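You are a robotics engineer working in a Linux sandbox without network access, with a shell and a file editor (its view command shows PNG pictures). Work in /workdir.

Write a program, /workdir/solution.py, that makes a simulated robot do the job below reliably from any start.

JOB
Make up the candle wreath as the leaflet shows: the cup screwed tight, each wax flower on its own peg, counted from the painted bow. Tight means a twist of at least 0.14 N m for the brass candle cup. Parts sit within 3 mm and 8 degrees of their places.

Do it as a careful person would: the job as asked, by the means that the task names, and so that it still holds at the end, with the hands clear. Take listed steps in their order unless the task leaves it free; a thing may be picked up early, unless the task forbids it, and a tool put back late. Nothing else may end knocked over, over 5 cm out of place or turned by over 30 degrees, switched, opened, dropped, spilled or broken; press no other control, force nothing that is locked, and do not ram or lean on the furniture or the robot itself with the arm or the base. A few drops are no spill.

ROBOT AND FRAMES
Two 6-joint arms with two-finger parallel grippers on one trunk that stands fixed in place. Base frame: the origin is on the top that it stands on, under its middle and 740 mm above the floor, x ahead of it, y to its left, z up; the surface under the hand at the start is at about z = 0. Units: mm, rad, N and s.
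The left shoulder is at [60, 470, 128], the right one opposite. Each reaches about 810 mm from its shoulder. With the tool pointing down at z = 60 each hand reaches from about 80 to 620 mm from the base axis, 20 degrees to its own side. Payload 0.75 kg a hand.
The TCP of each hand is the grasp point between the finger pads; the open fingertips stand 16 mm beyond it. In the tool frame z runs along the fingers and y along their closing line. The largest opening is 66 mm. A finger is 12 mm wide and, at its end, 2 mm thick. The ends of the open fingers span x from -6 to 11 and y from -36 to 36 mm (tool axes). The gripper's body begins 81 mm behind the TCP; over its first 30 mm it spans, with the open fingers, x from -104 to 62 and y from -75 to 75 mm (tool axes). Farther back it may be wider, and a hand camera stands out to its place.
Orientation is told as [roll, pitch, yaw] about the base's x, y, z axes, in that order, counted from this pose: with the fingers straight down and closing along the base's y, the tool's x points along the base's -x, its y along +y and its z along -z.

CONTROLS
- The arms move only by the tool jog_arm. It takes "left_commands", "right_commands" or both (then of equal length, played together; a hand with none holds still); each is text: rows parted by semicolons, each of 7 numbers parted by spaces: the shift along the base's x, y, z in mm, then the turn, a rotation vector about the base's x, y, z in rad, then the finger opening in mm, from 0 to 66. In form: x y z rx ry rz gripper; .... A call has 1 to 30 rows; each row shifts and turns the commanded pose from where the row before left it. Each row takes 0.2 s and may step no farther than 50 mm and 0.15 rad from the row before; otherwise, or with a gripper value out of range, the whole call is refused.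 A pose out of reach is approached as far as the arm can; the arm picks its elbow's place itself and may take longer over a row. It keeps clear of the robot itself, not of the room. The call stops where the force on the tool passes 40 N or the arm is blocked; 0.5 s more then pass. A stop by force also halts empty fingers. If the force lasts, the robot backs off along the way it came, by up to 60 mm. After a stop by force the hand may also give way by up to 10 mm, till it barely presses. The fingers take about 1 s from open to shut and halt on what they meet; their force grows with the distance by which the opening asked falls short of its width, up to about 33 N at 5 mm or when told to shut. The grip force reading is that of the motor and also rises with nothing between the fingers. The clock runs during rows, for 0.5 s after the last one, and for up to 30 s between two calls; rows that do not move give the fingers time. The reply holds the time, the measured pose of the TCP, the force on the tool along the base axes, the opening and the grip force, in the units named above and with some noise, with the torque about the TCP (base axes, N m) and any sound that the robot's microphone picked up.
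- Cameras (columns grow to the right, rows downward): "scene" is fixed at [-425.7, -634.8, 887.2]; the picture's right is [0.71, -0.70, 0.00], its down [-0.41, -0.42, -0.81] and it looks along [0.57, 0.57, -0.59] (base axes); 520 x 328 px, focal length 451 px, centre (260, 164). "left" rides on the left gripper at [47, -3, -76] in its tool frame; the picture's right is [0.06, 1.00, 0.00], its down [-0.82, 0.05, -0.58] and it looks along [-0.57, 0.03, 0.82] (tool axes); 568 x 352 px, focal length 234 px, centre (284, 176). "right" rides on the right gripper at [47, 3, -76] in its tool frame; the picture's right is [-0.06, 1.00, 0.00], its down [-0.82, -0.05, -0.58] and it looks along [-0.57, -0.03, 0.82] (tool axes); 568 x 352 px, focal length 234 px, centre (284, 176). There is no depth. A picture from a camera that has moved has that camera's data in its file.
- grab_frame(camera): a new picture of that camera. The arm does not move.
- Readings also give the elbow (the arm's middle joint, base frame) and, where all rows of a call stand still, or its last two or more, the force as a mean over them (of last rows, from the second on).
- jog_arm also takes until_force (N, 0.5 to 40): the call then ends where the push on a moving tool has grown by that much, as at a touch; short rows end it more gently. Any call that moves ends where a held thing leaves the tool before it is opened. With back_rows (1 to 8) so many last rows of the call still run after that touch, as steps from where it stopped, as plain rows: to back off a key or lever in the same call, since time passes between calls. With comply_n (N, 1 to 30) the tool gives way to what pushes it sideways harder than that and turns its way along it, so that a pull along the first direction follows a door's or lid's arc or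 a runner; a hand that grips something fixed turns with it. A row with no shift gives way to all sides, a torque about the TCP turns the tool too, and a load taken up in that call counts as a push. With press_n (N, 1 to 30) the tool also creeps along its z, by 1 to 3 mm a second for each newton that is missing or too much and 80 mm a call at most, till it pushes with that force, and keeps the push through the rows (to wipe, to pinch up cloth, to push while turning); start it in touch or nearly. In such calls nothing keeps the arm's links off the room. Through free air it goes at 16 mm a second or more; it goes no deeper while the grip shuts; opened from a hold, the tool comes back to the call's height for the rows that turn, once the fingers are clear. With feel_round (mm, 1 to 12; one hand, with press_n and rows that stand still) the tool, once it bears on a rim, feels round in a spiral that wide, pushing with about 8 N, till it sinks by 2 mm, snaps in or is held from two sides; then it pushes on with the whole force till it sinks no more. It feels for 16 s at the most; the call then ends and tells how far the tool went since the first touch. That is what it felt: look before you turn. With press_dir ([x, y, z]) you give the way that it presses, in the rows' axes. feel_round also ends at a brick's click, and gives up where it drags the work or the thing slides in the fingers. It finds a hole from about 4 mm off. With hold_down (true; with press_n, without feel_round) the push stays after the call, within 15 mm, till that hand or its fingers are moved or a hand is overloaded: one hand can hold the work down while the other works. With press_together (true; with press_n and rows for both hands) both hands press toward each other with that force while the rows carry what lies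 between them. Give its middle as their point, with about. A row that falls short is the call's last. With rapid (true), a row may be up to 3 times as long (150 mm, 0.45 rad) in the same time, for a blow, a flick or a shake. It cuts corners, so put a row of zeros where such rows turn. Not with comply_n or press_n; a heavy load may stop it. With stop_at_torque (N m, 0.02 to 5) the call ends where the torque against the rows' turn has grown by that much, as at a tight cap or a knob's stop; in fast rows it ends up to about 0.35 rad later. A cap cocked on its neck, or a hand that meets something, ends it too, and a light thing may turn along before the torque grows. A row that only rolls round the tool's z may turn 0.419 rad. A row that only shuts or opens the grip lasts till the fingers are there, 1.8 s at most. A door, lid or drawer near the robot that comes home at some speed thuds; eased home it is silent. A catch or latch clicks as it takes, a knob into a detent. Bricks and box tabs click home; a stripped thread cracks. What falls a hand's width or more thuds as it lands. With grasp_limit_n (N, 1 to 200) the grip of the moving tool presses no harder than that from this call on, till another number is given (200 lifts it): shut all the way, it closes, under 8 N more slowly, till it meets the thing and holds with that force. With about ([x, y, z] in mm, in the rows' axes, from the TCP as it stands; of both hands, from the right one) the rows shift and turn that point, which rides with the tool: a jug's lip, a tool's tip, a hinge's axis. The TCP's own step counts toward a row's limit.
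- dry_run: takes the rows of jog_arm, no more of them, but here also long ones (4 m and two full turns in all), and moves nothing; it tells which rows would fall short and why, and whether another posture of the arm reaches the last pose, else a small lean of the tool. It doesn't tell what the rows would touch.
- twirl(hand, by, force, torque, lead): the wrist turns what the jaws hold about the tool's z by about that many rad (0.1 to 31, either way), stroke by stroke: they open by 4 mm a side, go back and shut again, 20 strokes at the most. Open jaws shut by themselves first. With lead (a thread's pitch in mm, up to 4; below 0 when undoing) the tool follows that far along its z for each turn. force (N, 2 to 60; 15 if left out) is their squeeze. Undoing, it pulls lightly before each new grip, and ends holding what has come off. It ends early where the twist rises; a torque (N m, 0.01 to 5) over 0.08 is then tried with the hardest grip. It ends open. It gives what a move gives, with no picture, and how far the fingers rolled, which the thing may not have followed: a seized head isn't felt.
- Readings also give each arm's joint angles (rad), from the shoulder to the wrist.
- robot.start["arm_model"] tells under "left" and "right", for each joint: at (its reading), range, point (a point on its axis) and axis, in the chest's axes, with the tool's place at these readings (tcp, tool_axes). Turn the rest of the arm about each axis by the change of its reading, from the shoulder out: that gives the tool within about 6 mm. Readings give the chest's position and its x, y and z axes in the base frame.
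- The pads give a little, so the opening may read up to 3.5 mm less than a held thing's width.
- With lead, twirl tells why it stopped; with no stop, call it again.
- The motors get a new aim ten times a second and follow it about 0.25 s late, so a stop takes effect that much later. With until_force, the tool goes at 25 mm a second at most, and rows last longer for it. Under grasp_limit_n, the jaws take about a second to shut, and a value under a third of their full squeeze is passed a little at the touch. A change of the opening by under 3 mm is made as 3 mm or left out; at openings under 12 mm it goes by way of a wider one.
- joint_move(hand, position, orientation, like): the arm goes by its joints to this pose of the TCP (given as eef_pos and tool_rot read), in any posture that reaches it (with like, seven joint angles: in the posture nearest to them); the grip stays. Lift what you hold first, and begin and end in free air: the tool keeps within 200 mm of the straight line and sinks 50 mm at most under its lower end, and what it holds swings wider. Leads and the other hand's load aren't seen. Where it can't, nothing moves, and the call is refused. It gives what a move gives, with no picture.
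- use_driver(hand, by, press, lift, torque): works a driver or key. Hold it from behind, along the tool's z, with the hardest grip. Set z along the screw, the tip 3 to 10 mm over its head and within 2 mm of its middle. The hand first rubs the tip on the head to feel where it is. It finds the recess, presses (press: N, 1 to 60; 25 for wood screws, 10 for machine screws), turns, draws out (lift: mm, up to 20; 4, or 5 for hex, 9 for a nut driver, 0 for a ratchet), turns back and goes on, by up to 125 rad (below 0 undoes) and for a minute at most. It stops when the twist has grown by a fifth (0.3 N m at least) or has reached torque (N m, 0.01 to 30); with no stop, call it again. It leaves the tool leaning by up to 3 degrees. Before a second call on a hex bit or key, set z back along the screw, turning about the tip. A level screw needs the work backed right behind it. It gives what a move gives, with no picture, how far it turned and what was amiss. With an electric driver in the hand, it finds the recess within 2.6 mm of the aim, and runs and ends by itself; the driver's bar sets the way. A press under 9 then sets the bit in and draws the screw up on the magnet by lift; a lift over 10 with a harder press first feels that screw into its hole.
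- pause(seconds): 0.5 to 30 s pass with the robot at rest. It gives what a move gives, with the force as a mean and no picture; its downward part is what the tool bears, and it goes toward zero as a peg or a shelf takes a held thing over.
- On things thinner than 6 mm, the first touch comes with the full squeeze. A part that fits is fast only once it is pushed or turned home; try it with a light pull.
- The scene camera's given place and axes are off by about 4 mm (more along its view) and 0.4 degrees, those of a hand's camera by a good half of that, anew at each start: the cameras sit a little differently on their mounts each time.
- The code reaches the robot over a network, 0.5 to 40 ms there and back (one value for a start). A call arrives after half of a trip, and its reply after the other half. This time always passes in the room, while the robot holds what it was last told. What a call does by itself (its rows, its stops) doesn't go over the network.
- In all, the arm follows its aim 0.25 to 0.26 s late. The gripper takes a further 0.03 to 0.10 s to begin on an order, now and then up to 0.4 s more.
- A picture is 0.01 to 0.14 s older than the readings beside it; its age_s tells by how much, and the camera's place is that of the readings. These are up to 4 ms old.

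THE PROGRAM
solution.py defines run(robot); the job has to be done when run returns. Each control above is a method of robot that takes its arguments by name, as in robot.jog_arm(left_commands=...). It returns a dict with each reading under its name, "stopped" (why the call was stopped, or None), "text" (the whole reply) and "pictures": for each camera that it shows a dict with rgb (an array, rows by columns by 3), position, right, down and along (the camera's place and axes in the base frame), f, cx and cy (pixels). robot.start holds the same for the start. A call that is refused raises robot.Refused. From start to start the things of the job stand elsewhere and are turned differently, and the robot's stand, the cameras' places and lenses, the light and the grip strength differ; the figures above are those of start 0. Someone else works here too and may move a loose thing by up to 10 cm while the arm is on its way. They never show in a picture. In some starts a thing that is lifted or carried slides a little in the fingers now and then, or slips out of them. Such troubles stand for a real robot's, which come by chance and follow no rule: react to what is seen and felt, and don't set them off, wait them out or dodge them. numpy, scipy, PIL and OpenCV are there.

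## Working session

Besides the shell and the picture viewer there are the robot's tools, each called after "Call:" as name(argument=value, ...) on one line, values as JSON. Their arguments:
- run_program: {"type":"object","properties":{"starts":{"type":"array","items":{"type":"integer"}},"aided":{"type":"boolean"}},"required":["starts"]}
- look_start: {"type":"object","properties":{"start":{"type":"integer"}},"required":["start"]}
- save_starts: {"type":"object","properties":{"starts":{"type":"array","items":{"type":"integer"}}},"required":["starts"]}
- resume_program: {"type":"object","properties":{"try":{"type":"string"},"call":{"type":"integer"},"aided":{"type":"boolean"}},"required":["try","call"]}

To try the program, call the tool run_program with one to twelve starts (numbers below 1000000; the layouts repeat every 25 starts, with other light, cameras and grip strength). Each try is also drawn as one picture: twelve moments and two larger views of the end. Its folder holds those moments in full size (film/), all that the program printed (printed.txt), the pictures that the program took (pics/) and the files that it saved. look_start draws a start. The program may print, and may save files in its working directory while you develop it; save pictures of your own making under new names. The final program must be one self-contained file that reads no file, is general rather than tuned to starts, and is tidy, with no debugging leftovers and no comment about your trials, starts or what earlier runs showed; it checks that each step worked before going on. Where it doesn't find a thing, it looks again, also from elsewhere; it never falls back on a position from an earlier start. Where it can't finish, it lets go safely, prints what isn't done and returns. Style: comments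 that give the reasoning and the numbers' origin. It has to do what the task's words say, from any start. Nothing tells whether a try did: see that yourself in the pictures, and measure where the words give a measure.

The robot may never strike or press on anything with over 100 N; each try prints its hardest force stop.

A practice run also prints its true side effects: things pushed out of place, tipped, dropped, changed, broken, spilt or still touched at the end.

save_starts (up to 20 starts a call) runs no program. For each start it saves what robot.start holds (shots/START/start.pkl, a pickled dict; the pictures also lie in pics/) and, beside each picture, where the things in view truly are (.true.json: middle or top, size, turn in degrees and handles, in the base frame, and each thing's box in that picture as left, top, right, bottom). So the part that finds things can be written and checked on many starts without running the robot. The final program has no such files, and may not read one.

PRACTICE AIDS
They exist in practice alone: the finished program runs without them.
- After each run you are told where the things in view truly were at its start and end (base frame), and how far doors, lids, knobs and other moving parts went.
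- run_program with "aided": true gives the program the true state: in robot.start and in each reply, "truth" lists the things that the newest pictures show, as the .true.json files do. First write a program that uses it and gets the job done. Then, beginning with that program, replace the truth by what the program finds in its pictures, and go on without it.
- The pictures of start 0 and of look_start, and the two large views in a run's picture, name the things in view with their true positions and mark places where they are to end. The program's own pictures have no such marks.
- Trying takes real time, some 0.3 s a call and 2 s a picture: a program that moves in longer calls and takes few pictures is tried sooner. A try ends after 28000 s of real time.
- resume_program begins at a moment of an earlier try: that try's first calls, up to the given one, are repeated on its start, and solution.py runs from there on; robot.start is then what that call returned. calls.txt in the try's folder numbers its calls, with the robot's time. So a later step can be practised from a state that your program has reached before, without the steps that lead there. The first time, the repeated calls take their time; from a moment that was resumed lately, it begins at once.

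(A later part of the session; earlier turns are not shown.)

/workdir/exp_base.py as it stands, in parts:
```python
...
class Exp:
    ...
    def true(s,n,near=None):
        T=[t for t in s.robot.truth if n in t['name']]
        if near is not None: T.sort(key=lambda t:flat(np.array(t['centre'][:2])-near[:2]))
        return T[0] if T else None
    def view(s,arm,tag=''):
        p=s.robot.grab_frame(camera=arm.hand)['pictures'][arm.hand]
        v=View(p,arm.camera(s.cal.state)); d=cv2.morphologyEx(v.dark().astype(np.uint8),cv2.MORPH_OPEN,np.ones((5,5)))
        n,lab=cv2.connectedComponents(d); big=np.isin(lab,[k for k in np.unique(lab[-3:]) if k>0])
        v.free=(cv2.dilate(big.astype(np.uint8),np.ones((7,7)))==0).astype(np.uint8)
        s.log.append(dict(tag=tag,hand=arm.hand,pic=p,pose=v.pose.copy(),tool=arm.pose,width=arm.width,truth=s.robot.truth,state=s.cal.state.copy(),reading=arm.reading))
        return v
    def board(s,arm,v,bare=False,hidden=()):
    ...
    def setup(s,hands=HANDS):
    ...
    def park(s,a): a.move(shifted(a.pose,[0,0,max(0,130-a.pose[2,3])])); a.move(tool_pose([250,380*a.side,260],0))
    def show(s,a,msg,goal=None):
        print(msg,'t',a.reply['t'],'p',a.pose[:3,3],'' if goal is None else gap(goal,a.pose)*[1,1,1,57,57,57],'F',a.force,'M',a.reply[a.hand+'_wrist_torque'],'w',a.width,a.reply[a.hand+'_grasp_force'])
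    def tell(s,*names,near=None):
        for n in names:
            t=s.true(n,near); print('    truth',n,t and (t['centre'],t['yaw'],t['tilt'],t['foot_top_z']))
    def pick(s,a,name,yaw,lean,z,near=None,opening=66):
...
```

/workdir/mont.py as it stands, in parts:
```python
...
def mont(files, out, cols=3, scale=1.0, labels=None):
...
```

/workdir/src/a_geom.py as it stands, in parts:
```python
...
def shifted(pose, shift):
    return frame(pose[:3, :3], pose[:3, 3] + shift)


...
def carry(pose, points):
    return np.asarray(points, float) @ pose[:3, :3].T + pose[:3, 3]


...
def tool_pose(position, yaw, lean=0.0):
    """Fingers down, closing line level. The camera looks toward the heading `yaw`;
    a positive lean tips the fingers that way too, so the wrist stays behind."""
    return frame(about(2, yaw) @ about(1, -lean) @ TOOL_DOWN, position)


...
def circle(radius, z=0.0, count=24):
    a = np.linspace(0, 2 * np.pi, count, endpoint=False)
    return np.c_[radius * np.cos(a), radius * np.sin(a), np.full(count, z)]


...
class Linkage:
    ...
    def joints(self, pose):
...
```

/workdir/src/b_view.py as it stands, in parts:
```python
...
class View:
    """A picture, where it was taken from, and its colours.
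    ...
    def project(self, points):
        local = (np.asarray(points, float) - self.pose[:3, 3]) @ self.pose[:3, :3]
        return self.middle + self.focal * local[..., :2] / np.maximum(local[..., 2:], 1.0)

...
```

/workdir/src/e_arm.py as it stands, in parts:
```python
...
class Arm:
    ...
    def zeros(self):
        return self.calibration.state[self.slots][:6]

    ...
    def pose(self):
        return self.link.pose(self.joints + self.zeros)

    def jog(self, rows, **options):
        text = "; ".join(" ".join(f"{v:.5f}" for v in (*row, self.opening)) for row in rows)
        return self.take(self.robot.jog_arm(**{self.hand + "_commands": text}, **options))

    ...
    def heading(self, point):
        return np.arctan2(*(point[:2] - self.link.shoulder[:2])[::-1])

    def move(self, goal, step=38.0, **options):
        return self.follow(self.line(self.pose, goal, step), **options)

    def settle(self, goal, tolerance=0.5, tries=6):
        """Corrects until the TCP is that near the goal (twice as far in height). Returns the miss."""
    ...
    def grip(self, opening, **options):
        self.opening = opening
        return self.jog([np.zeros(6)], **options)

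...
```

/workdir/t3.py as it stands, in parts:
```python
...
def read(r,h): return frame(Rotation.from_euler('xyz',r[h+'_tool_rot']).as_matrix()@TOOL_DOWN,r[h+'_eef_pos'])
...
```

```bash
cd /workdir; cat src/a_geom.py src/b_view.py src/c_board.py
```

```text
import cv2
import numpy as np
from scipy.spatial.transform import Rotation

HANDS = ("left", "right")
UP = np.array([0.0, 0.0, 1.0])
TOOL_DOWN = np.diag([-1.0, 1.0, -1.0])  # the tool's axes at roll = pitch = yaw = 0


# ------------------------------------------------------------------ geometry

def turn(vector):
    return Rotation.from_rotvec(vector).as_matrix()


def turn_vector(matrix):
    return Rotation.from_matrix(matrix).as_rotvec()


def about(axis, angle):
    """Rotation about the x (0), y (1) or z (2) axis."""
    c, s = np.cos(angle), np.sin(angle)
    i, j = (axis + 1) % 3, (axis + 2) % 3
    m = np.eye(3)
    m[i, i], m[j, j], m[i, j], m[j, i] = c, c, -s, s
    return m


def frame(rotation, position):
    m = np.eye(4)
    m[:3, :3], m[:3, 3] = rotation, position
    return m


def shifted(pose, shift):
    return frame(pose[:3, :3], pose[:3, 3] + shift)


def inverse(pose):
    return frame(pose[:3, :3].T, -pose[:3, :3].T @ pose[:3, 3])


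def carry(pose, points):
    return np.asarray(points, float) @ pose[:3, :3].T + pose[:3, 3]


def gap(pose, goal):
    """Shift and rotation vector, in the outer frame's axes, from pose to goal."""
    return np.r_[goal[:3, 3] - pose[:3, 3], turn_vector(goal[:3, :3] @ pose[:3, :3].T)]


def nudged(pose, step):
    return frame(turn(step[3:]) @ pose[:3, :3], pose[:3, 3] + step[:3])


def tool_pose(position, yaw, lean=0.0):
    """Fingers down, closing line level. The camera looks toward the heading `yaw`;
    a positive lean tips the fingers that way too, so the wrist stays behind."""
    return frame(about(2, yaw) @ about(1, -lean) @ TOOL_DOWN, position)


def yaw_and_lean(pose):
    yaw = np.arctan2(-pose[0, 1], pose[1, 1])
    along = about(2, -yaw) @ pose[:3, 2]
    return yaw, np.arctan2(along[0], -along[2])


def wrap(angle):
    return (angle + np.pi) % (2 * np.pi) - np.pi


def circle(radius, z=0.0, count=24):
    a = np.linspace(0, 2 * np.pi, count, endpoint=False)
    return np.c_[radius * np.cos(a), radius * np.sin(a), np.full(count, z)]


def flat(vector):
    return float(np.hypot(vector[0], vector[1]))


class Linkage:
    """One arm in closed form: waist, shoulder, elbow and a roll-pitch-roll wrist."""

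    def __init__(self, start, hand):
        model = start["arm_model"][hand]
        points = np.array(model["point"]) + start["chest position"]
        tcp = np.array(model["tcp"]) + start["chest position"]
        self.shoulder = points[1]
        self.upper = np.linalg.norm(points[3] - points[1])
        self.fore = np.linalg.norm(points[5] - points[3])
        self.hand = np.linalg.norm(tcp - points[5])
        # Entry 2 of the model is a joint that this arm lacks. The pitch joints' zeros
        # differ from those used here; the roll joints' ranges are symmetric.
        used = [0, 1, 3, 4, 5, 6]
        here = self.joints(frame(np.array(model["tool_axes"]).T, tcp))
        zero = (here - np.array(model["at"])[used]) * [0, 1, 1, 0, 1, 0]
        self.low, self.high = np.array(model["range"])[used].T + zero

    def stretch(self, pose):
        """Distance from the shoulder to the wrist."""
        return np.linalg.norm(pose[:3, 3] - self.hand * pose[:3, 2] - self.shoulder)

    def joints(self, pose):
        x, y, z = pose[:3, 3] - self.hand * pose[:3, 2] - self.shoulder
        waist, out = np.arctan2(y, x), np.hypot(x, y)
        far = min(np.hypot(out, z), self.upper + self.fore - 1e-3)
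        at_shoulder = np.arccos(np.clip((far**2 + self.upper**2 - self.fore**2) / (2 * far * self.upper), -1, 1))
        at_elbow = np.arccos(np.clip((self.upper**2 + self.fore**2 - far**2) / (2 * self.upper * self.fore), -1, 1))
        shoulder, elbow = np.arctan2(out, z) - at_shoulder, np.pi / 2 - at_elbow
        forearm = about(2, waist) @ about(1, shoulder + elbow)
        m = forearm.T @ np.c_[pose[:3, 2], pose[:3, 1], -pose[:3, 0]]
        return np.array([waist, shoulder, elbow, np.arctan2(m[1, 0], -m[2, 0]),
                         np.arccos(np.clip(m[0, 0], -1, 1)), np.arctan2(m[0, 1], m[0, 2])])

    def pose(self, q):
        forearm = about(2, q[0]) @ about(1, q[1] + q[2])
        wrist = self.shoulder + about(2, q[0]) @ about(1, q[1]) @ UP * self.upper + forearm[:, 0] * self.fore
        m = forearm @ about(0, q[3]) @ about(1, q[4]) @ about(0, q[5])
        return frame(np.c_[-m[:, 2], m[:, 1], m[:, 0]], wrist + m[:, 0] * self.hand)


# ------------------------------------------------------------------ pictures

def camera_pose(picture):
    axes = Rotation.from_matrix(np.c_[picture["right"], picture["down"], picture["along"]]).as_matrix()
    return frame(axes, picture["position"])


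class View:
    """A picture, where it was taken from, and its colours.

    Colours are log ratios less those of the table's wood in the same picture:
    red = ln(R/G), yellow = ln(G/B), light = ln(brightness). That cancels exposure
    and colour cast, and shadows change only `light`."""

    def __init__(self, picture, pose):
        self.pose = pose
        self.focal = picture["f"]
        self.middle = np.array([picture["cx"], picture["cy"]]) - 0.5  # pixel centres at whole numbers
        rgb = np.asarray(picture["rgb"], np.float32) + 8  # 8 keeps the grain of dark pixels in bounds
        self.shape = rgb.shape[:2]
        red, yellow = np.log(rgb[..., 0] / rgb[..., 1]), np.log(rgb[..., 1] / rgb[..., 2])
        light = np.log(rgb.mean(2))
        wood = (red > 0.05) & (red < 0.45) & (yellow > 0.25) & (yellow < 0.65) & (light > 4.3)
        if wood.sum() < 500:
            wood[:] = True
        self.red, self.yellow, self.light = (c - np.median(c[wood]) for c in (red, yellow, light))
        self.free = np.ones(self.shape, np.uint8)  # 0 where the robot hides the table

    def project(self, points):
        local = (np.asarray(points, float) - self.pose[:3, 3]) @ self.pose[:3, :3]
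        return self.middle + self.focal * local[..., :2] / np.maximum(local[..., 2:], 1.0)

    def on_plane(self, pixels, z):
        """Where the rays through these pixels meet the level plane at height z."""
        pixels = np.asarray(pixels, float)
        rays = np.concatenate([(pixels - self.middle) / self.focal, np.ones_like(pixels[..., :1])], -1)
        rays = rays @ self.pose[:3, :3].T
        return self.pose[:3, 3] + rays * (z - self.pose[2, 3]) / np.minimum(rays[..., 2:], -1e-3)

    def sample(self, image, points):
        """The image at a grid of points in space; 0 outside the picture."""
        at = self.project(points).astype(np.float32)
        return cv2.remap(np.asarray(image, np.float32), at[..., 0], at[..., 1], cv2.INTER_LINEAR)

    def paint(self, mask, points, value):
        """Fills the convex outline of the points."""
        at = np.clip(self.project(points), -4000, 4000).astype(np.float32)
        cv2.fillConvexPoly(mask, np.round(cv2.convexHull(at) * 16).astype(np.int32), value, shift=4)

    def dark(self):
        """The robot's near-black plastic and the painted bow."""
        red, yellow, light = (cv2.GaussianBlur(c, (0, 0), 0.8) for c in (self.red, self.yellow, self.light))
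        return (light < -0.6) & (red > -0.38) & (red < 0.15) & (yellow > -0.6) & (yellow < 0.1)

    def green(self):
        """0 on wood, 1 on the garland's paint and on the succulents."""
        return np.clip((-self.red + 0.4 * self.yellow - 0.05) / 0.45, 0, 1)


def grid(half, step, z=0.0):
    axis = np.arange(-half, half + step / 2, step)
    x, y = np.meshgrid(axis, axis)
    return np.dstack([x, y, np.full_like(x, z)])


def blur(image, sigma):
    return cv2.GaussianBlur(np.asarray(image, np.float32), (0, 0), sigma)


# ------------------------------------------------------------------ the board

BOARD_TOP, BOARD_RADIUS = 18.0, 104.0
PEG_HEIGHT, PEG_RADIUS, STUD_HEIGHT = 9.0, 4.0, 11.0
PEG_ANGLES = np.radians(38.0 + 35.5 * np.arange(9))
PEGS = np.c_[77.5 * np.cos(PEG_ANGLES), 77.5 * np.sin(PEG_ANGLES), np.zeros(9)]


def board_pose(x, y, yaw):
    """The board's frame: origin on its top at the stud, x toward the bow."""
    return frame(about(2, yaw), [x, y, BOARD_TOP])


class Garland:
    """A map of the painted leaves, learnt while the board is bare. Matching a picture to
    it gives the camera's pose over the board even when few pegs are left in sight."""

    STEP = 0.8  # mm a cell; about a pixel of a hand camera at working distance

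    def __init__(self):
        self.cells = grid(104, self.STEP)
        radius = np.hypot(self.cells[..., 0], self.cells[..., 1])
        self.band = (radius > 48) & (radius < 101)
        self.sum = np.zeros(radius.shape, np.float32)
        self.weight = np.zeros(radius.shape, np.float32)

    def unwarp(self, view, board, free):
        """The picture's green on the map's cells, and how many pixels fall on each cell."""
        points = carry(board, self.cells)
        rays = points - view.pose[:3, 3]
        depth = np.maximum(rays @ view.pose[:3, 2], 1.0)
        pixels = (view.focal * self.STEP) ** 2 * np.abs(rays[..., 2]) / depth**3
        seen = (view.sample(free, points) > 0.99) & self.band
        return view.sample(view.green(), points), (np.minimum(pixels, 2.0) * seen).astype(np.float32)

    def learn(self, view, board, free):
        green, weight = self.unwarp(view, board, free)
        self.sum += green * weight**2
        self.weight += weight**2

    def picture(self):
        return self.sum / np.maximum(self.weight, 1e-9)

    def match(self, view, board, free, spread):
        """Refines the board's pose as this view has it, from a guess whose covariance is `spread`.
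        Returns the pose, its covariance and the correlation reached."""
        leaves, known = self.picture(), self.weight > 0
        guess, stiffness = board, np.linalg.inv(spread)
        hessian, likeness = np.zeros((6, 6)), 0.0
        for sigma, rounds in ((3.0, 5), (1.6, 4), (0.9, 4)):
            for _ in range(rounds):
                green, weight = self.unwarp(view, board, free)
                seen = ((weight > 0) & known).astype(np.float32)
                share = blur(seen, sigma / self.STEP)
                use = (share > 0.85) & (seen > 0)
                if use.sum() < 150:
                    return guess, spread, 0.0
                got, want = (blur(m * seen, sigma / self.STEP) / np.maximum(share, 0.05) for m in (green, leaves))
                slope_y, slope_x = np.gradient((got + want) / 2, self.STEP)
                error = (got - want)[use]
                # Moving the board slides each cell across the plane along its ray to the camera.
                arm = self.cells[use] @ board[:3, :3].T
                ray = arm + board[:3, 3] - view.pose[:3, 3]
                slope = np.c_[slope_x[use], slope_y[use]] @ board[:3, :2].T
                slope -= np.outer((slope * ray).sum(1) / (ray @ board[:3, 2]), board[:3, 2])
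                jacobian = np.c_[slope, np.cross(arm, slope)]
                # Neighbouring cells err alike, so they count as one sample in about 60 sigma^2 mm^2,
                # each good to 0.1; what fits much worse than that is something in the way.
                w = weight[use] / (1 + (error / 0.2) ** 2) * self.STEP**2 / (60 * sigma**2) / 0.1**2
                hessian = jacobian.T @ (jacobian * w[:, None])
                pull = jacobian.T @ (w * error) + stiffness @ gap(guess, board)
                board = nudged(board, -np.linalg.solve(hessian + stiffness, pull))
                likeness = np.corrcoef(got[use], want[use])[0, 1] if min(got[use].std(), want[use].std()) > 0.02 else 0.0
        return board, np.linalg.inv(hessian + stiffness), float(likeness)


def peg_outline(k, margin=0.0):
    return PEGS[k] + np.r_[circle(PEG_RADIUS + margin, 0, 12), circle(PEG_RADIUS + margin, PEG_HEIGHT + margin, 12)]


def white_spots(view):
    """Middles and areas of the small white blobs in a picture."""
    white = (view.yellow < -0.14) & (view.yellow > -0.5) & (view.red > -0.36) & (view.red < 0.05) & (view.light > -0.4)
    count, labels, stats, middles = cv2.connectedComponentsWithStats(white.astype(np.uint8), connectivity=4)
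    cut = np.unique(labels[view.free == 0])
    whole = [i for i in range(1, count) if i not in cut and 6 < stats[i, cv2.CC_STAT_AREA] < 1200]
    return middles[whole], stats[whole, cv2.CC_STAT_AREA]


def match_pegs(view, board, spread):
    """Refines the bare board's pose from its pegs. Returns pose, covariance and the number of pegs that fit."""
    spots, areas = white_spots(view)
    middles = PEGS + [0, 0, 4.3]  # the middle of a chamfered peg's outline
    guess, stiffness = board, np.linalg.inv(spread)
    hessian, fitted = np.zeros((6, 6)), 0
    if not len(spots):
        return board, spread, 0
    for gate in (14.0, 14.0, 8.0, 4.0, 2.0, 1.0, 1.0):  # mm; the pegs are 47 mm apart
        points = carry(board, middles)
        at = view.project(points)
        scale = view.focal / ((points - view.pose[:3, 3]) @ view.pose[:3, 2])
        miss = np.linalg.norm(spots[None] - at[:, None], axis=2) / scale[:, None]
        size = areas[None] / scale[:, None] ** 2  # a peg shows 50 to 110 mm^2
        miss[(size < 35) | (size > 160)] = np.inf
        near = np.flatnonzero(miss.min(1) < gate)
        fitted = len(near)
        if fitted < 4:
            return guess, spread, 0
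        error = (at[near] - spots[miss[near].argmin(1)]).ravel()
        steps = np.diag([0.1] * 3 + [1e-3] * 3)
        jacobian = np.array([(view.project(carry(nudged(board, s), middles[near])) - at[near]).ravel() / s.sum()
                             for s in steps]).T
        noise = max(0.3, gate / 4)  # pixels
        w = 1 / (noise**2 + (error / 3) ** 2)
        hessian = jacobian.T @ (jacobian * w[:, None])
        pull = jacobian.T @ (w * error) + stiffness @ gap(guess, board)
        board = nudged(board, -np.linalg.solve(hessian + stiffness, pull))
    return board, np.linalg.inv(hessian + stiffness), fitted


def find_bare_board(view, middle, half):
    """Rough place of the board within `half` mm of `middle`: a ring of green with the dark bow in it.
    Returns x, y, yaw and a score (about 0.6 when it is all in view)."""
    step = 3.0
    points = grid(half + 111, step, BOARD_TOP) + [middle[0], middle[1], 0]
    free = view.sample(view.free, points)
    green = view.sample(view.green(), points) * free
    radius = np.linalg.norm(grid(111, step)[..., :2], axis=2)
    ring = ((radius > 67) & (radius < 88)).astype(np.float32)
    bare = ((radius < 48) | ((radius > 102) & (radius < 111))).astype(np.float32)
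    score = cv2.matchTemplate(green, ring / ring.sum() - bare / bare.sum(), cv2.TM_CCORR)
    row, column = np.unravel_index(score.argmax(), score.shape)
    centre = points[row + len(radius) // 2, column + len(radius) // 2]
    rings = np.array([circle(r, 0, 120) for r in (74, 78, 82, 86, 90)]) + centre
    dark = view.sample(view.dark() * view.free, rings).mean(0)
    dark = sum(np.roll(dark, k) for k in range(-4, 5)) / 9  # the bow spans about 27 degrees
    return centre[0], centre[1], dark.argmax() * 2 * np.pi / 120, float(score.max()), float(dark.max())
```

```bash
cd /workdir; cat src/e_arm.py exp_base.py exp.py
```

```text
# ------------------------------------------------------------------ the robot

class Calibration:
    """Kalman filter for what makes the readings untrue (six joint zeros and the camera's seat,
    for each arm) together with the board's place, against which they are measured."""

    def __init__(self):
        arm = np.r_[np.radians([1.3, 0.8, 1.0, 2.2, 2.2, 3.0]), [2.0] * 3, np.radians([0.2] * 3)]
        self.state = np.zeros(27)
        self.spread = np.diag(np.r_[arm, arm, 0, 0, 0] ** 2)

    @property
    def board(self):
        return board_pose(*self.state[24:])

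    def set_board(self, place, shift, twist):
        self.state[24:] = place
        self.spread[24:], self.spread[:, 24:] = 0, 0
        self.loosen_board(shift, twist)

    def loosen_board(self, shift, twist):
        self.spread[24:, 24:] += np.diag([shift, shift, twist]) ** 2

    def sensitivity(self, measure):
        """Jacobian of measure(state)."""
        here = measure(self.state)
        return np.array([(measure(self.state + step) - here) / 1e-4 for step in np.eye(27) * 1e-4]).T

    def update(self, jacobian, before, change, after):
        """Takes in that a measured quantity moved by `change` and its covariance fell from before to after."""
        gain = self.spread @ jacobian.T @ np.linalg.inv(before)
        self.state = self.state + gain @ change
        self.spread = self.spread - gain @ (before - after) @ gain.T


class Arm:
    """Moves one arm to true poses, allowing for its joints' zeros and friction."""

    # How far each joint trails its command while it turns, in rad (half the dead band at a reversal).
    TRAIL = np.array([0.0032, 0.0055, 0.0080, 0.0015, 0.0045, 0.0035])

    def __init__(self, robot, hand, calibration):
        self.robot, self.hand, self.calibration = robot, hand, calibration
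        self.side = 1 if hand == "left" else -1
        self.slots = slice(0, 12) if hand == "left" else slice(12, 24)
        self.link = Linkage(robot.start, hand)
        self.trail = np.zeros(6)
        self.opening = 66.0
        self.take(robot.start)
        picture = robot.start["pictures"][hand]
        self.mount = inverse(self.reading) @ camera_pose(picture)

    def take(self, reply):
        self.reply = reply
        rotation = Rotation.from_euler("xyz", reply[self.hand + "_tool_rot"]).as_matrix() @ TOOL_DOWN
        self.reading = frame(rotation, reply[self.hand + "_eef_pos"])
        self.joints = self.link.joints(self.reading)
        self.width = reply[self.hand + "_width"]
        self.force = np.array(reply[self.hand + "_force"])
        return reply

    @property
    def zeros(self):
        return self.calibration.state[self.slots][:6]

    @property
    def pose(self):
        return self.link.pose(self.joints + self.zeros)

    def jog(self, rows, **options):
        text = "; ".join(" ".join(f"{v:.5f}" for v in (*row, self.opening)) for row in rows)
        return self.take(self.robot.jog_arm(**{self.hand + "_commands": text}, **options))

    def follow(self, poses, **options):
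        """Goes through true poses that lie a row's step apart. Returns why it stopped, or None."""
        for first in range(0, len(poses), 28):
            joints, trail, rows = self.joints, self.trail, []
            command = self.link.pose(joints + trail)
            for pose in poses[first:first + 28]:
                goal = self.link.joints(pose) - self.zeros
                turning = np.abs(goal - joints) > 0.15 * self.TRAIL
                trail = np.where(turning, np.sign(goal - joints) * self.TRAIL, trail)
                joints = np.where(turning, goal, joints)
                rows.append(gap(command, self.link.pose(joints + trail)))
                command = self.link.pose(joints + trail)
            stopped = self.jog(rows, **options)["stopped"]
            self.trail = np.clip(joints + trail - self.joints, -self.TRAIL, self.TRAIL)
            if stopped:
                self.trail[:] = 0
                return stopped
        return None

    def line(self, start, goal, step=38.0):
        """Poses along a straight line. The yaw goes the way round that the wrist's range allows."""
        ends = []
        for pose in (start, goal):
            yaw, lean = yaw_and_lean(pose)
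            ends.append(np.r_[pose[:3, 3], wrap(yaw - self.heading(pose[:3, 3])), lean])
        way = ends[1] - ends[0]
        swing = abs(self.heading(goal[:3, 3]) - self.heading(start[:3, 3]))
        count = int(max(np.linalg.norm(way[:3]) / step, np.hypot(abs(way[3]) + 1.5 * swing, way[4]) / 0.11)) + 1
        between = [ends[0] + way * k / count for k in range(1, count)]
        return [tool_pose(v[:3], v[3] + self.heading(v[:3]), v[4]) for v in between] + [goal]

    def heading(self, point):
        return np.arctan2(*(point[:2] - self.link.shoulder[:2])[::-1])

    def move(self, goal, step=38.0, **options):
        return self.follow(self.line(self.pose, goal, step), **options)

    def settle(self, goal, tolerance=0.5, tries=6):
        """Corrects until the TCP is that near the goal (twice as far in height). Returns the miss."""
        for attempt in range(tries + 1):
            miss = gap(self.pose, goal)
            size = max(flat(miss), abs(miss[2]) / 2, np.linalg.norm(miss[3:]) * 30)
            if size < tolerance or attempt == tries:
                return size
            self.move(goal)

    def grip(self, opening, **options):
        self.opening = opening
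        return self.jog([np.zeros(6)], **options)

    def camera(self, state):
        """The hand camera's true pose under a state of the calibration."""
        own = state[self.slots]
        return self.link.pose(self.joints + own[:6]) @ nudged(self.mount, own[6:])

import pickle, traceback
np.set_printoptions(precision=2,suppress=True,linewidth=190)
class Spy:
    def __init__(s,robot): s.r=robot; s.start=robot.start; s.Refused=robot.Refused; s.truth=robot.start.get('truth'); s.verbose=False; s.n=0
    def __getattr__(s,name):
        def call(**kw):
            r=getattr(s.r,name)(**kw); s.n+=1
            if r.get('truth'): s.truth=r['truth']
            if name!='grab_frame':
                odd=[l for l in r['text'].split('\n') if not l.startswith(('t:','left_','right_','chest','left joints','right joints','every row'))]
                if odd or r['stopped']: print('   #',s.n,name,r.get('t'),r['stopped'],odd)
            return r
        return call
class Exp:
    def __init__(s,robot):
        s.robot=Spy(robot); s.cal=Calibration(); s.arms={h:Arm(s.robot,h,s.cal) for h in HANDS}; s.G=Garland(); s.log=[]; s.placed=[]
    def true(s,n,near=None):
        T=[t for t in s.robot.truth if n in t['name']]
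        if near is not None: T.sort(key=lambda t:flat(np.array(t['centre'][:2])-near[:2]))
        return T[0] if T else None
    def view(s,arm,tag=''):
        p=s.robot.grab_frame(camera=arm.hand)['pictures'][arm.hand]
        v=View(p,arm.camera(s.cal.state)); d=cv2.morphologyEx(v.dark().astype(np.uint8),cv2.MORPH_OPEN,np.ones((5,5)))
        n,lab=cv2.connectedComponents(d); big=np.isin(lab,[k for k in np.unique(lab[-3:]) if k>0])
        v.free=(cv2.dilate(big.astype(np.uint8),np.ones((7,7)))==0).astype(np.uint8)
        s.log.append(dict(tag=tag,hand=arm.hand,pic=p,pose=v.pose.copy(),tool=arm.pose,width=arm.width,truth=s.robot.truth,state=s.cal.state.copy(),reading=arm.reading))
        return v
    def board(s,arm,v,bare=False,hidden=()):
        cal=s.cal
        for first in ((True,False) if bare and not hasattr(arm,'seen') else (False,)):
            v.pose=arm.camera(cal.state); B0=cal.board
            H=cal.sensitivity(lambda x:gap(B0,v.pose@inverse(arm.camera(x))@board_pose(*x[24:])))
            S=H@cal.spread@H.T+np.diag([.3,.3,.3,.002,.002,.002])**2
            if first:
                x,y,yaw,sc,dk=find_bare_board(v,B0[:3,3],45); g=board_pose(x,y,cal.state[26]); B,C,n=match_pegs(v,g,S); print('first',n,sc,gap(B0,B)*[1,1,1,57,57,57])
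                cal.update(H,S,gap(B0,B),S); arm.seen=1; continue
            if bare: B,C,n=match_pegs(v,B0,S)
            else: B=B0
            free=v.free.copy()
            for k in range(9): v.paint(free,carry(B,peg_outline(k,1.5)),0)
            for pts in hidden: v.paint(free,pts,0)
            for pts in s.placed: v.paint(free,carry(B,pts),0)
            if bare:
                if n>=7: s.G.learn(v,B,free)
            else: B,C,n=s.G.match(v,B0,free,S)
            print('  board',round(n,2),gap(B0,B)*[1,1,1,57,57,57],'sd',np.sqrt(np.diag(C))*[1,1,1,57,57,57])
            cam=v.pose; cal.update(H,S,gap(B0,B),C)
        return arm.camera(cal.state)@inverse(cam)@B
    def setup(s,hands=HANDS):
        for a in s.arms.values(): s.park(a)
        s.robot.grab_frame(camera='scene')
        b=s.true('board'); s.cal.set_board([*b['centre'][:2],np.radians(b['yaw']-90)],.5,.01)
        for h in hands:
            a=s.arms[h]
            for dy,lean,z in ((0,0,150),(.9,.1,140),(-1.0,-.15,150),(-.1,.35,120)):
                c=s.cal.board[:3,3]; yaw=a.heading(c)+dy*a.side
                T=tool_pose(c,yaw,lean); T=shifted(T,-T[:3,2]*z*.95+T[:3,0]*55)
                while a.link.stretch(T)>585: T=shifted(T,-np.r_[np.cos(a.heading(c)),np.sin(a.heading(c)),0]*5)
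                a.move(T); s.board(a,s.view(a,'board'),True)
            print(h,'zeros',np.degrees(a.zeros),s.cal.state[a.slots][6:9])
            s.park(a)
    def park(s,a): a.move(shifted(a.pose,[0,0,max(0,130-a.pose[2,3])])); a.move(tool_pose([250,380*a.side,260],0))
    def show(s,a,msg,goal=None):
        print(msg,'t',a.reply['t'],'p',a.pose[:3,3],'' if goal is None else gap(goal,a.pose)*[1,1,1,57,57,57],'F',a.force,'M',a.reply[a.hand+'_wrist_torque'],'w',a.width,a.reply[a.hand+'_grasp_force'])
    def tell(s,*names,near=None):
        for n in names:
            t=s.true(n,near); print('    truth',n,t and (t['centre'],t['yaw'],t['tilt'],t['foot_top_z']))
    def pick(s,a,name,yaw,lean,z,near=None,opening=66):
        s.robot.grab_frame(camera='scene')
        c=np.array(s.true(name,near)['centre']); G=tool_pose([c[0],c[1],z],yaw,lean)
        a.opening=opening
        a.move(shifted(G,[0,0,110])); a.move(shifted(G,[0,0,55])); s.view(a,name+' over')
        c=np.array(s.true(name,c)['centre']); G=tool_pose([c[0],c[1],z],yaw,lean)
        a.move(shifted(G,[0,0,55])); a.move(G,12); s.show(a,'down',G); print('settle',a.settle(G)); s.show(a,'settled',G); s.view(a,name+' round')
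        a.grip(0); s.show(a,'shut',G); s.view(a,name+' shut'); s.tell(name,near=c)
        held=inverse(a.pose)@frame(np.eye(3),[c[0],c[1],0]); held[1,3]=0
        a.move(shifted(G,[0,0,80])); s.show(a,'up'); s.view(a,name+' held'); s.tell(name,near=c)
        return held
def run(robot):
    x=Exp(robot)
    try: experiment(x)
    except Exception: traceback.print_exc(file=__import__('sys').stdout)
    pickle.dump(x.log,open('log.pkl','wb'))
def experiment(x):
    x.setup()
    a=x.arms['right']
    held=x.pick(a,'cup',0.4,0,26)
    cyl=lambda r,h:np.r_[circle(r,0),circle(r,h)]
    B=x.cal.board; yaw=a.heading(B[:3,3])
    def goal(B,p,h):
        T=tool_pose([0,0,0],yaw,0); return shifted(T,carry(B,p)+[0,0,h]-carry(T,held[:3,3]))
    a.move(shifted(a.pose,[0,0,30])); a.move(goal(B,[0,0,0],90)); a.move(goal(B,[0,0,0],25),12)
    for k in range(2):
        B=x.board(a,x.view(a,'cup hover'),hidden=[carry(a.pose@held,cyl(27,30))]); G=goal(B,[0,0,0],14); print('settle',a.settle(G)); x.show(a,'hover',G)
    x.tell('cup','board')
    a.jog([np.zeros(6)]*8,press_n=5,press_dir=[0,0,-1]); x.show(a,'pressed',goal(B,[0,0,0],0)); x.view(a,'cup on'); x.tell('cup','board')
    for k in range(3):
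        r=a.take(x.robot.twirl(hand='right',by=12,force=20,torque=.25,lead=1.0)); x.show(a,'twirl',goal(B,[0,0,0],0)); x.view(a,'cup tw'); x.tell('cup','board')
    a.opening=66; a.grip(66); a.move(shifted(a.pose,[0,0,70])); x.placed.append(cyl(26,30))
    for name,k,off in (('peony',2,0),('succulent',4,2)):
        held=x.pick(a,name,0.5,0,18.5,near=np.array([300,-200]))
        B=x.cal.board; yaw=x.cal.state[26]+PEG_ANGLES[k]+np.pi/2
        if abs(wrap(yaw-a.heading(B[:3,3])))>np.pi/2: yaw+=np.pi
        a.move(goal(B,PEGS[k],80)); a.move(goal(B,PEGS[k],25),12)
        for _ in range(2):
            B=x.board(a,x.view(a,name+' hover'),hidden=[carry(a.pose@held,cyl(25,42))]); G=goal(B,PEGS[k]+[off,0,0],13); print('settle',a.settle(G)); x.show(a,'hover',G)
        print('peg',carry(B,PEGS[k])); x.tell(name,'board',near=a.pose[:3,3])
        for n in (4,10,20):
            a.jog([np.zeros(6)]*8,press_n=n,press_dir=[0,0,-1]); x.show(a,f'pressed {n}',goal(B,PEGS[k],0)); x.view(a,name+' on'); x.tell(name,'board',near=a.pose[:3,3])
        a.grip(50); x.show(a,'open',goal(B,PEGS[k],0)); a.move(shifted(a.pose,[0,0,70])); x.view(a,name+' left'); x.tell(name,'board',near=a.pose[:3,3]); x.placed.append(PEGS[k]+cyl(24,42))
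    for w in (66,50,36,20,0):
        a.grip(w); x.view(a,'fingers')
    a.grip(66); a.move(tool_pose([260,-60,150],0)); L=x.arms['left']
    for p,yw,ln in (([260,150,170],-np.pi/2,.9),([230,120,130],-1.4,1.0)):
        L.move(tool_pose(p,yw,ln)); x.view(L,'other side')
    a.move(tool_pose([260,-60,150],np.pi/2)); x.view(L,'other front'); x.view(a,'other'); x.log[-1]['other']=L.pose
```

```bash
cd /workdir; ls runs/006_start7; sed -n 55,72p runs/006_start7/calls.txt | cut -c1-400; python3 -c "
import pickle
L=pickle.load(open('runs/006_start7/log.pkl','rb'))
for i,l in enumerate(L): print(i,l['tag'],l['hand'],l['width'])
"; cat mont.py
```

```text
calls.txt
film
film.png
log.pkl
pics
printed.txt
solution.py
55 65.8 s jog_arm
56 66.5 s jog_arm
57 67.3 s jog_arm
58 68.1 s jog_arm
59 68.8 s jog_arm
60 71.0 s jog_arm
61 71.0 s grab_frame
62 132.1 s twirl
63 132.1 s grab_frame
64 159.3 s twirl
65 159.3 s grab_frame
66 184.5 s twirl
67 184.5 s grab_frame
68 185.7 s jog_arm
69 186.4 s jog_arm
70 186.4 s grab_frame
71 192.0 s jog_arm
72 192.9 s jog_arm
0 board left 65.9
1 board left 65.9
2 board left 65.9
3 board left 65.9
4 board right 65.9
5 board right 65.9
6 board right 65.9
7 board right 65.9
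8 cup over right 65.9
9 cup round right 65.9
10 cup shut right 45.1
11 cup held right 45.1
12 cup hover right 45.1
13 cup hover right 45.1
14 cup on right 45.1
15 cup tw right 65.9
16 cup tw right 41.8
17 cup tw right 41.8
18 peony over right 65.9
19 peony round right 65.9
20 peony shut right 38.5
21 peony held right 38.5
22 peony hover right 38.5
23 peony hover right 38.5
24 peony on right 38.5
25 peony on right 38.5
26 peony on right 38.5
27 peony left right 49.6
28 succulent over right 65.5
29 succulent round right 65.5
30 succulent shut right 34.8
31 succulent held right 34.8
32 succulent hover right 34.8
33 succulent hover right 34.8
34 succulent on right 34.8
35 succulent on right 34.8
36 succulent on right 34.0
37 succulent left right 50.3
38 fingers right 65.9
39 fingers right 50.0
40 fingers right 35.9
41 fingers right 20.0
42 fingers right 0.0
43 other side left 65.9
44 other side left 65.9
45 other front left 65.9
46 other right 65.9
import cv2, numpy as np, sys
def mont(files, out, cols=3, scale=1.0, labels=None):
    ims=[]
    for i,f in enumerate(files):
        im=cv2.imread(f) if isinstance(f,str) else f.copy()
        if scale!=1: im=cv2.resize(im,None,fx=scale,fy=scale,interpolation=cv2.INTER_CUBIC)
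        if labels: cv2.putText(im,str(labels[i]),(4,14),0,0.5,(0,0,255),1)
        ims.append(im)
    h=max(i.shape[0] for i in ims); w=max(i.shape[1] for i in ims)
    rows=(len(ims)+cols-1)//cols
    M=np.zeros((rows*h,cols*w,3),np.uint8)
    for k,im in enumerate(ims):
        M[k//cols*h:k//cols*h+im.shape[0],k%cols*w:k%cols*w+im.shape[1]]=im
    cv2.imwrite(out,M)
```

```bash
cd /workdir; python3 -c "
import pickle,cv2
from mont import mont
L=pickle.load(open('runs/006_start7/log.pkl','rb'))
I=[8,9,10,12,14,15,16,23,27]
mont([L[i]['pic']['rgb'][...,::-1] for i in I],'v/m.png',3,1.0,[str(i)+L[i]['tag'] for i in I])
"
```

```text
(no output)
```

View /workdir/v/m.png

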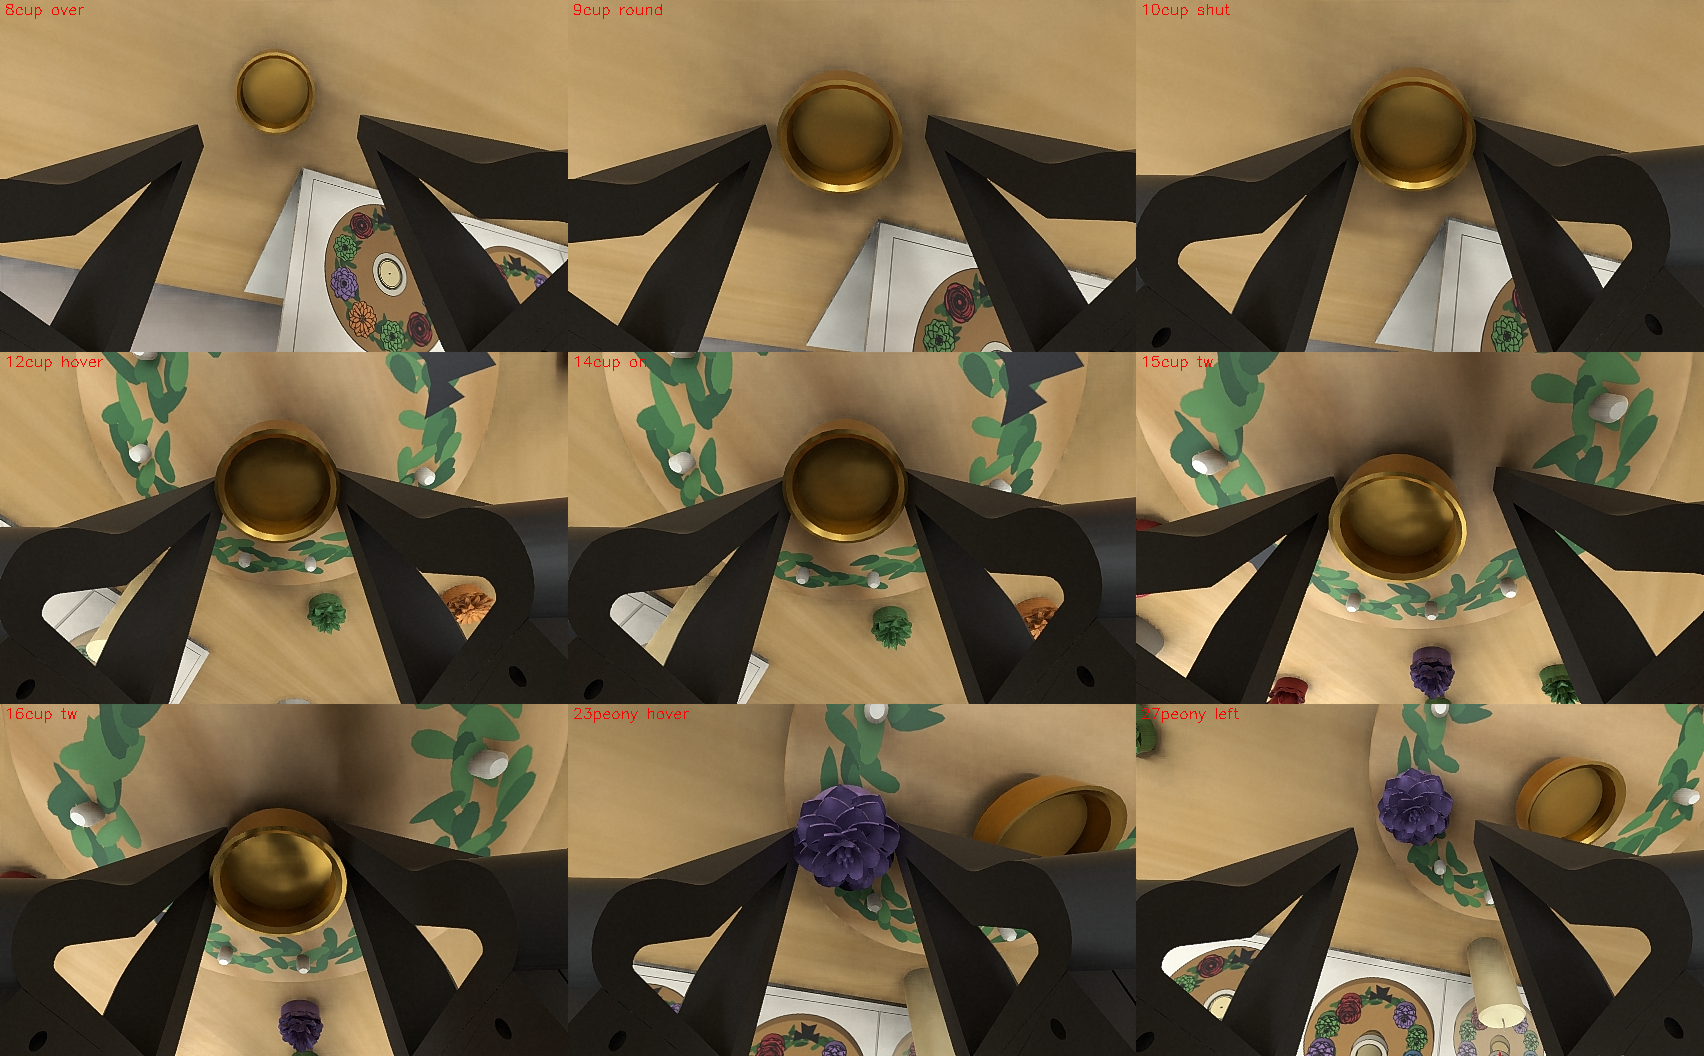

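View /workdir/runs/006_start7/film.png

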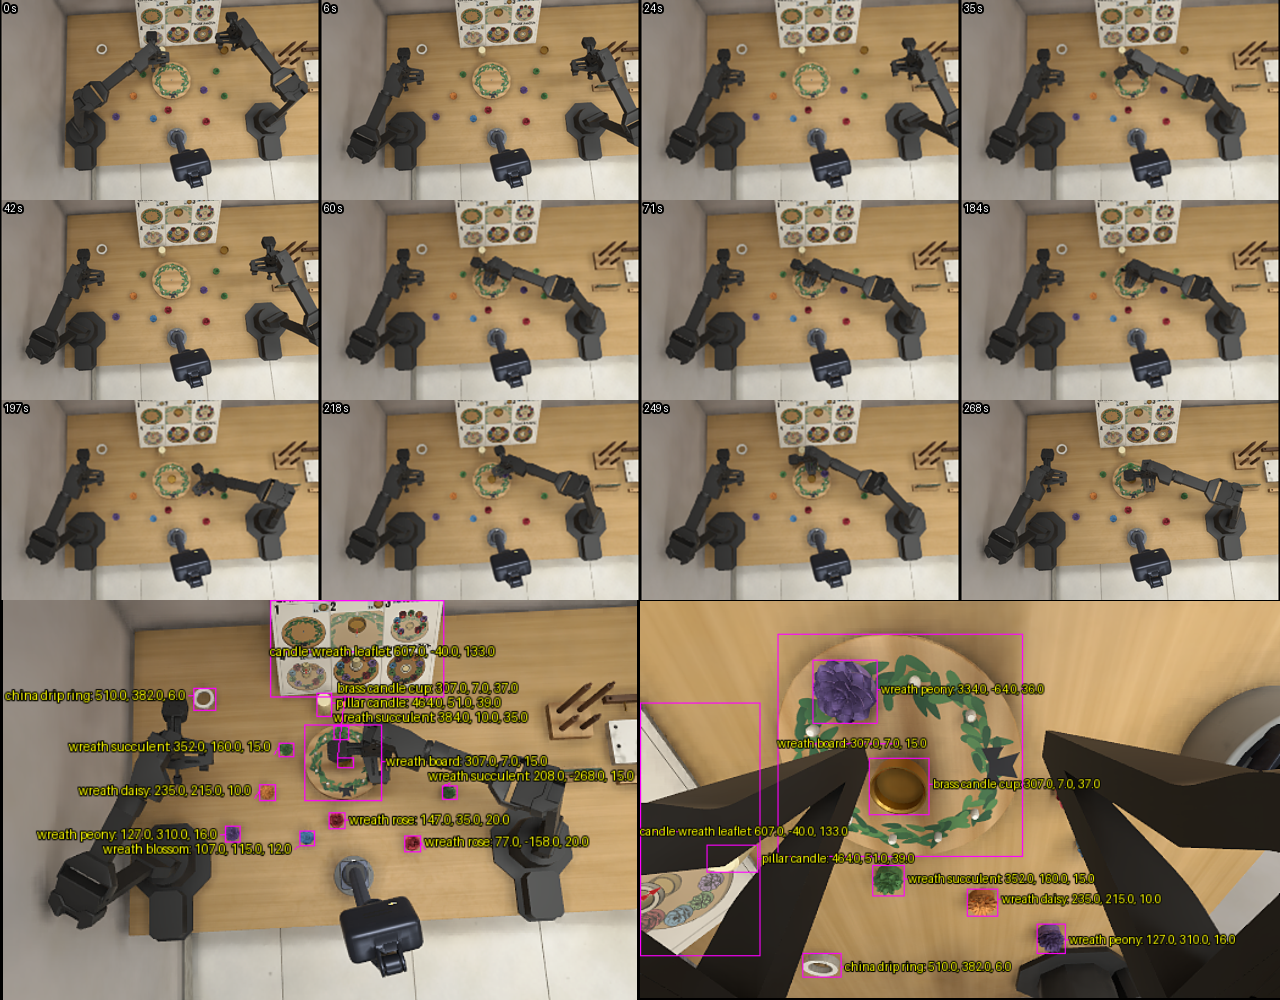

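```bash
cd /workdir; cat > t5.py <<'E'
import pickle,cv2,numpy as np
exec(open('src/a_geom.py').read()+open('src/b_view.py').read()+open('src/c_board.py').read())
from mont import mont
L=pickle.load(open('runs/006_start7/log.pkl','rb'))
ims=[]
for i in (0,1,2,3,4,5,6,7):
    l=L[i]; v=View(l['pic'],l['pose']); c=v.project([307.5,7.5,24]); x,y=c.astype(int)
    ims.append(cv2.resize(l['pic']['rgb'][max(y-30,0):y+30,x-30:x+30,::-1],(300,300),interpolation=cv2.INTER_CUBIC))
for i in (22,23,24,27,32,33,37,43):
    l=L[i]; v=View(l['pic'],l['pose']); c=v.project([307.5,7.5,34]); x,y=c.astype(int)
    im=np.pad(l['pic']['rgb'][...,::-1],((200,200),(200,200),(0,0))); x+=200;y+=200
    ims.append(cv2.resize(im[y-75:y+75,x-75:x+75],(300,300),interpolation=cv2.INTER_CUBIC))
mont(ims,'v/m.png',4)
E
python3 t5.py
```

```text
(no output)
```

View /workdir/v/m.png

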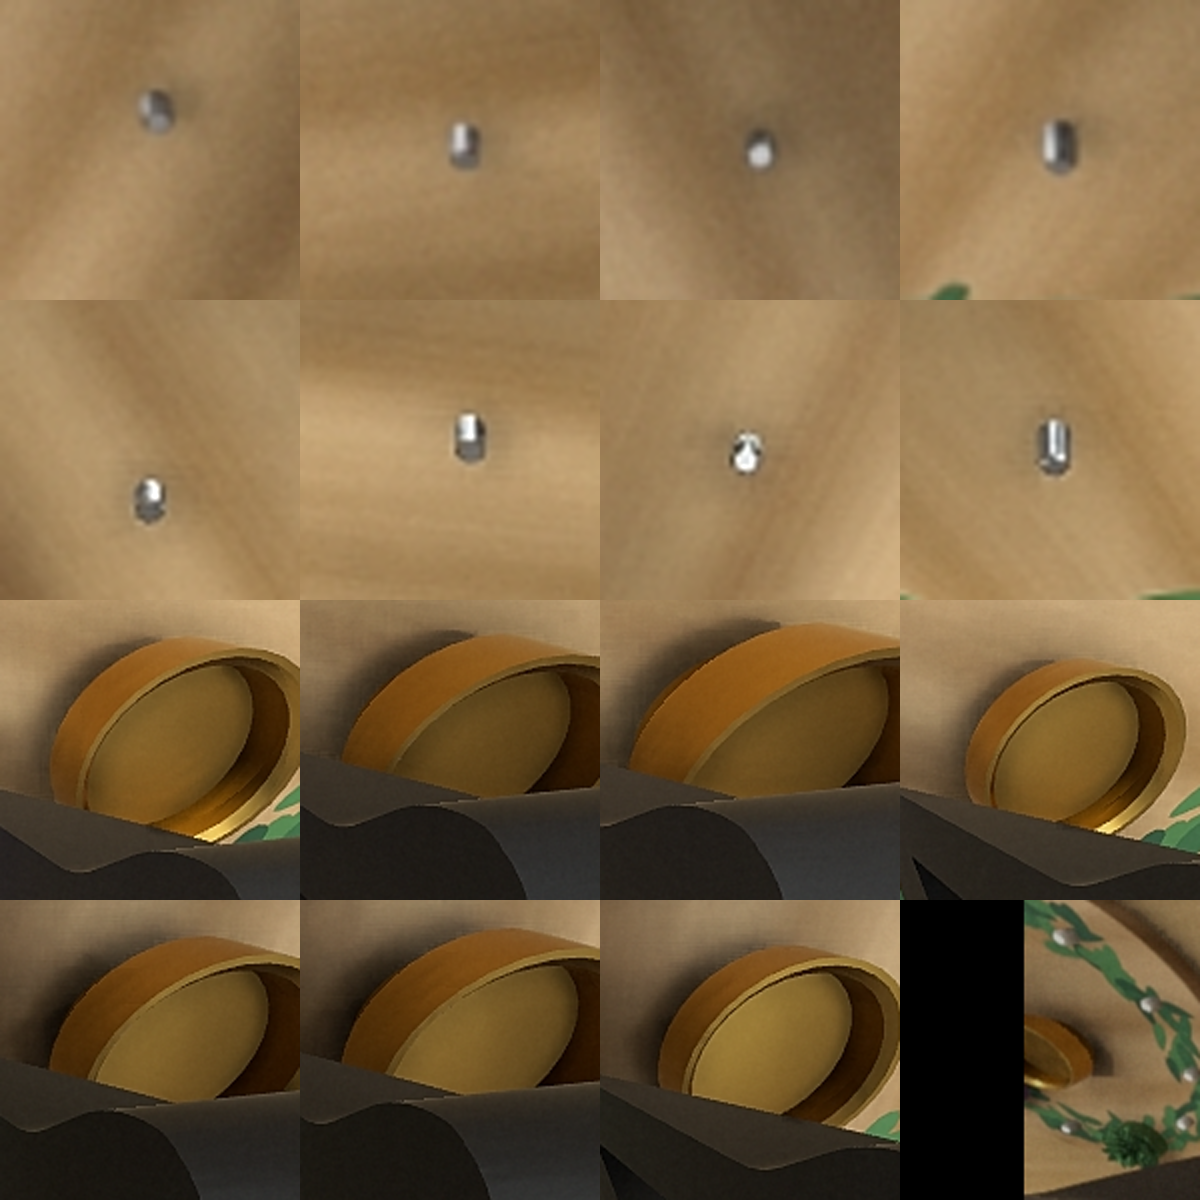

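```bash
cd /workdir; sed -i 's/BOARD_TOP, BOARD_RADIUS = 18.0, 104.0/BOARD_TOP, BOARD_RADIUS = 20.0, 104.0/; s/STUD_HEIGHT = 9.0, 4.0, 11.0/STUD_HEIGHT = 9.0, 4.0, 9.0/' src/c_board.py
cat > exp.py <<'E'
def experiment(x):
    x.setup()
    a=x.arms['right']
    held=x.pick(a,'cup',0.4,0,26)
    cyl=lambda r,h:np.r_[circle(r,0),circle(r,h)]
    B=x.cal.board; head=a.heading(B[:3,3]); yaw=head+2.7
    def goal(B,p,h):
        T=tool_pose([0,0,0],yaw,0); return shifted(T,carry(B,p)+[0,0,h]-carry(T,held[:3,3]))
    a.move(shifted(a.pose,[0,0,30])); a.move(goal(B,[0,0,0],90)); a.move(goal(B,[0,0,0],25),12)
    for k in range(2):
        B=x.board(a,x.view(a,'cup hover'),hidden=[carry(a.pose@held,cyl(27,30))]); G=goal(B,[0,0,0],14); print('settle',a.settle(G)); x.show(a,'hover',G)
    x.view(a,'cup hover'); x.tell('cup','board')
    G=goal(B,[0,0,0],0)
    a.move(G,3); x.show(a,'down',G); x.view(a,'cup on'); x.tell('cup','board')
    def roll(total,step,**o):
        n=int(np.ceil(abs(total)/step)); z=a.link.pose(a.joints+a.trail)[:3,2]; q=a.joints[5]
        r=a.jog([np.r_[0,0,0,z*total/n]]*n,**o); print('   rolled',round(a.joints[5]-q,3),'of',total,'q6',a.joints[5]); return r['stopped']
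    for stroke in range(8):
        st=None
        for k in range(3):
            st=roll(1.75,.3,stop_at_torque=.1); x.show(a,f'stroke {stroke} {k}',G); x.view(a,'cup tw'); x.tell('cup','board')
            if st: break
        if st: break
        z=a.pose[2,3]
        a.grip(58); roll(-5.25,.4); G=shifted(goal(B,[0,0,0],0),[0,0,0]); G[2,3]=48; print('settle',a.settle(G)); a.grip(0); x.show(a,'regrip',G)
    for k in range(10):
        roll(.012,.012); a.jog([np.zeros(6)]*2); x.show(a,'nudge',G); x.view(a,'cup tw'); x.tell('cup','board')
    a.jog([np.zeros(6)]*8,press_n=10,press_dir=[0,0,-1]); x.show(a,'pressed',G)
    for k in range(6):
        roll(.02,.02); a.jog([np.zeros(6)]*2); x.show(a,'nudge',G); x.view(a,'cup tw'); x.tell('cup','board')
    a.move(a.pose); x.show(a,'relaxed',G)
    a.grip(66); a.move(shifted(a.pose,[0,0,70])); x.placed.append(cyl(26,30)); x.view(a,'cup done'); x.tell('cup','board')
    x.park(a)
    a=x.arms['left']
    for name,z,top in (('ring',18,34),('candle',70,36)):
        x.robot.grab_frame(camera='scene'); c=np.array(x.true(name)['centre'])
        a.move(shifted(a.pose,[0,0,60]))
        held=x.pick(a,name,a.heading(c)-.6*(name=='candle'),0,z)
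        B=x.cal.board; yaw=a.heading(B[:3,3])
        a.move(shifted(a.pose,[0,0,40])); a.move(goal(B,[0,0,0],100)); a.move(goal(B,[0,0,0],top+12),12)
        for k in range(2):
            B=x.board(a,x.view(a,name+' hover'),hidden=[carry(a.pose@held,cyl(32,80))]); G=goal(B,[0,0,0],top+2); print('settle',a.settle(G)); x.show(a,'hover',G)
        x.view(a,name+' hover'); x.tell(name,'board')
        for h in (30,26,22,18,14,10,6):
            G=goal(B,[0,0,0],h); a.move(G,3); x.show(a,f'down {h}',G); x.view(a,name+' on'); x.tell(name)
            if a.pose[2,3]-G[2,3]>5: break
        a.move(a.pose); a.grip(66); x.show(a,'open',G); a.move(shifted(a.pose,[0,0,70])); x.view(a,name+' left'); x.tell(name,'cup','board')
E
cat src/a_geom.py src/b_view.py src/c_board.py src/e_arm.py exp_base.py exp.py > solution.py
```

```text
(no output)
```

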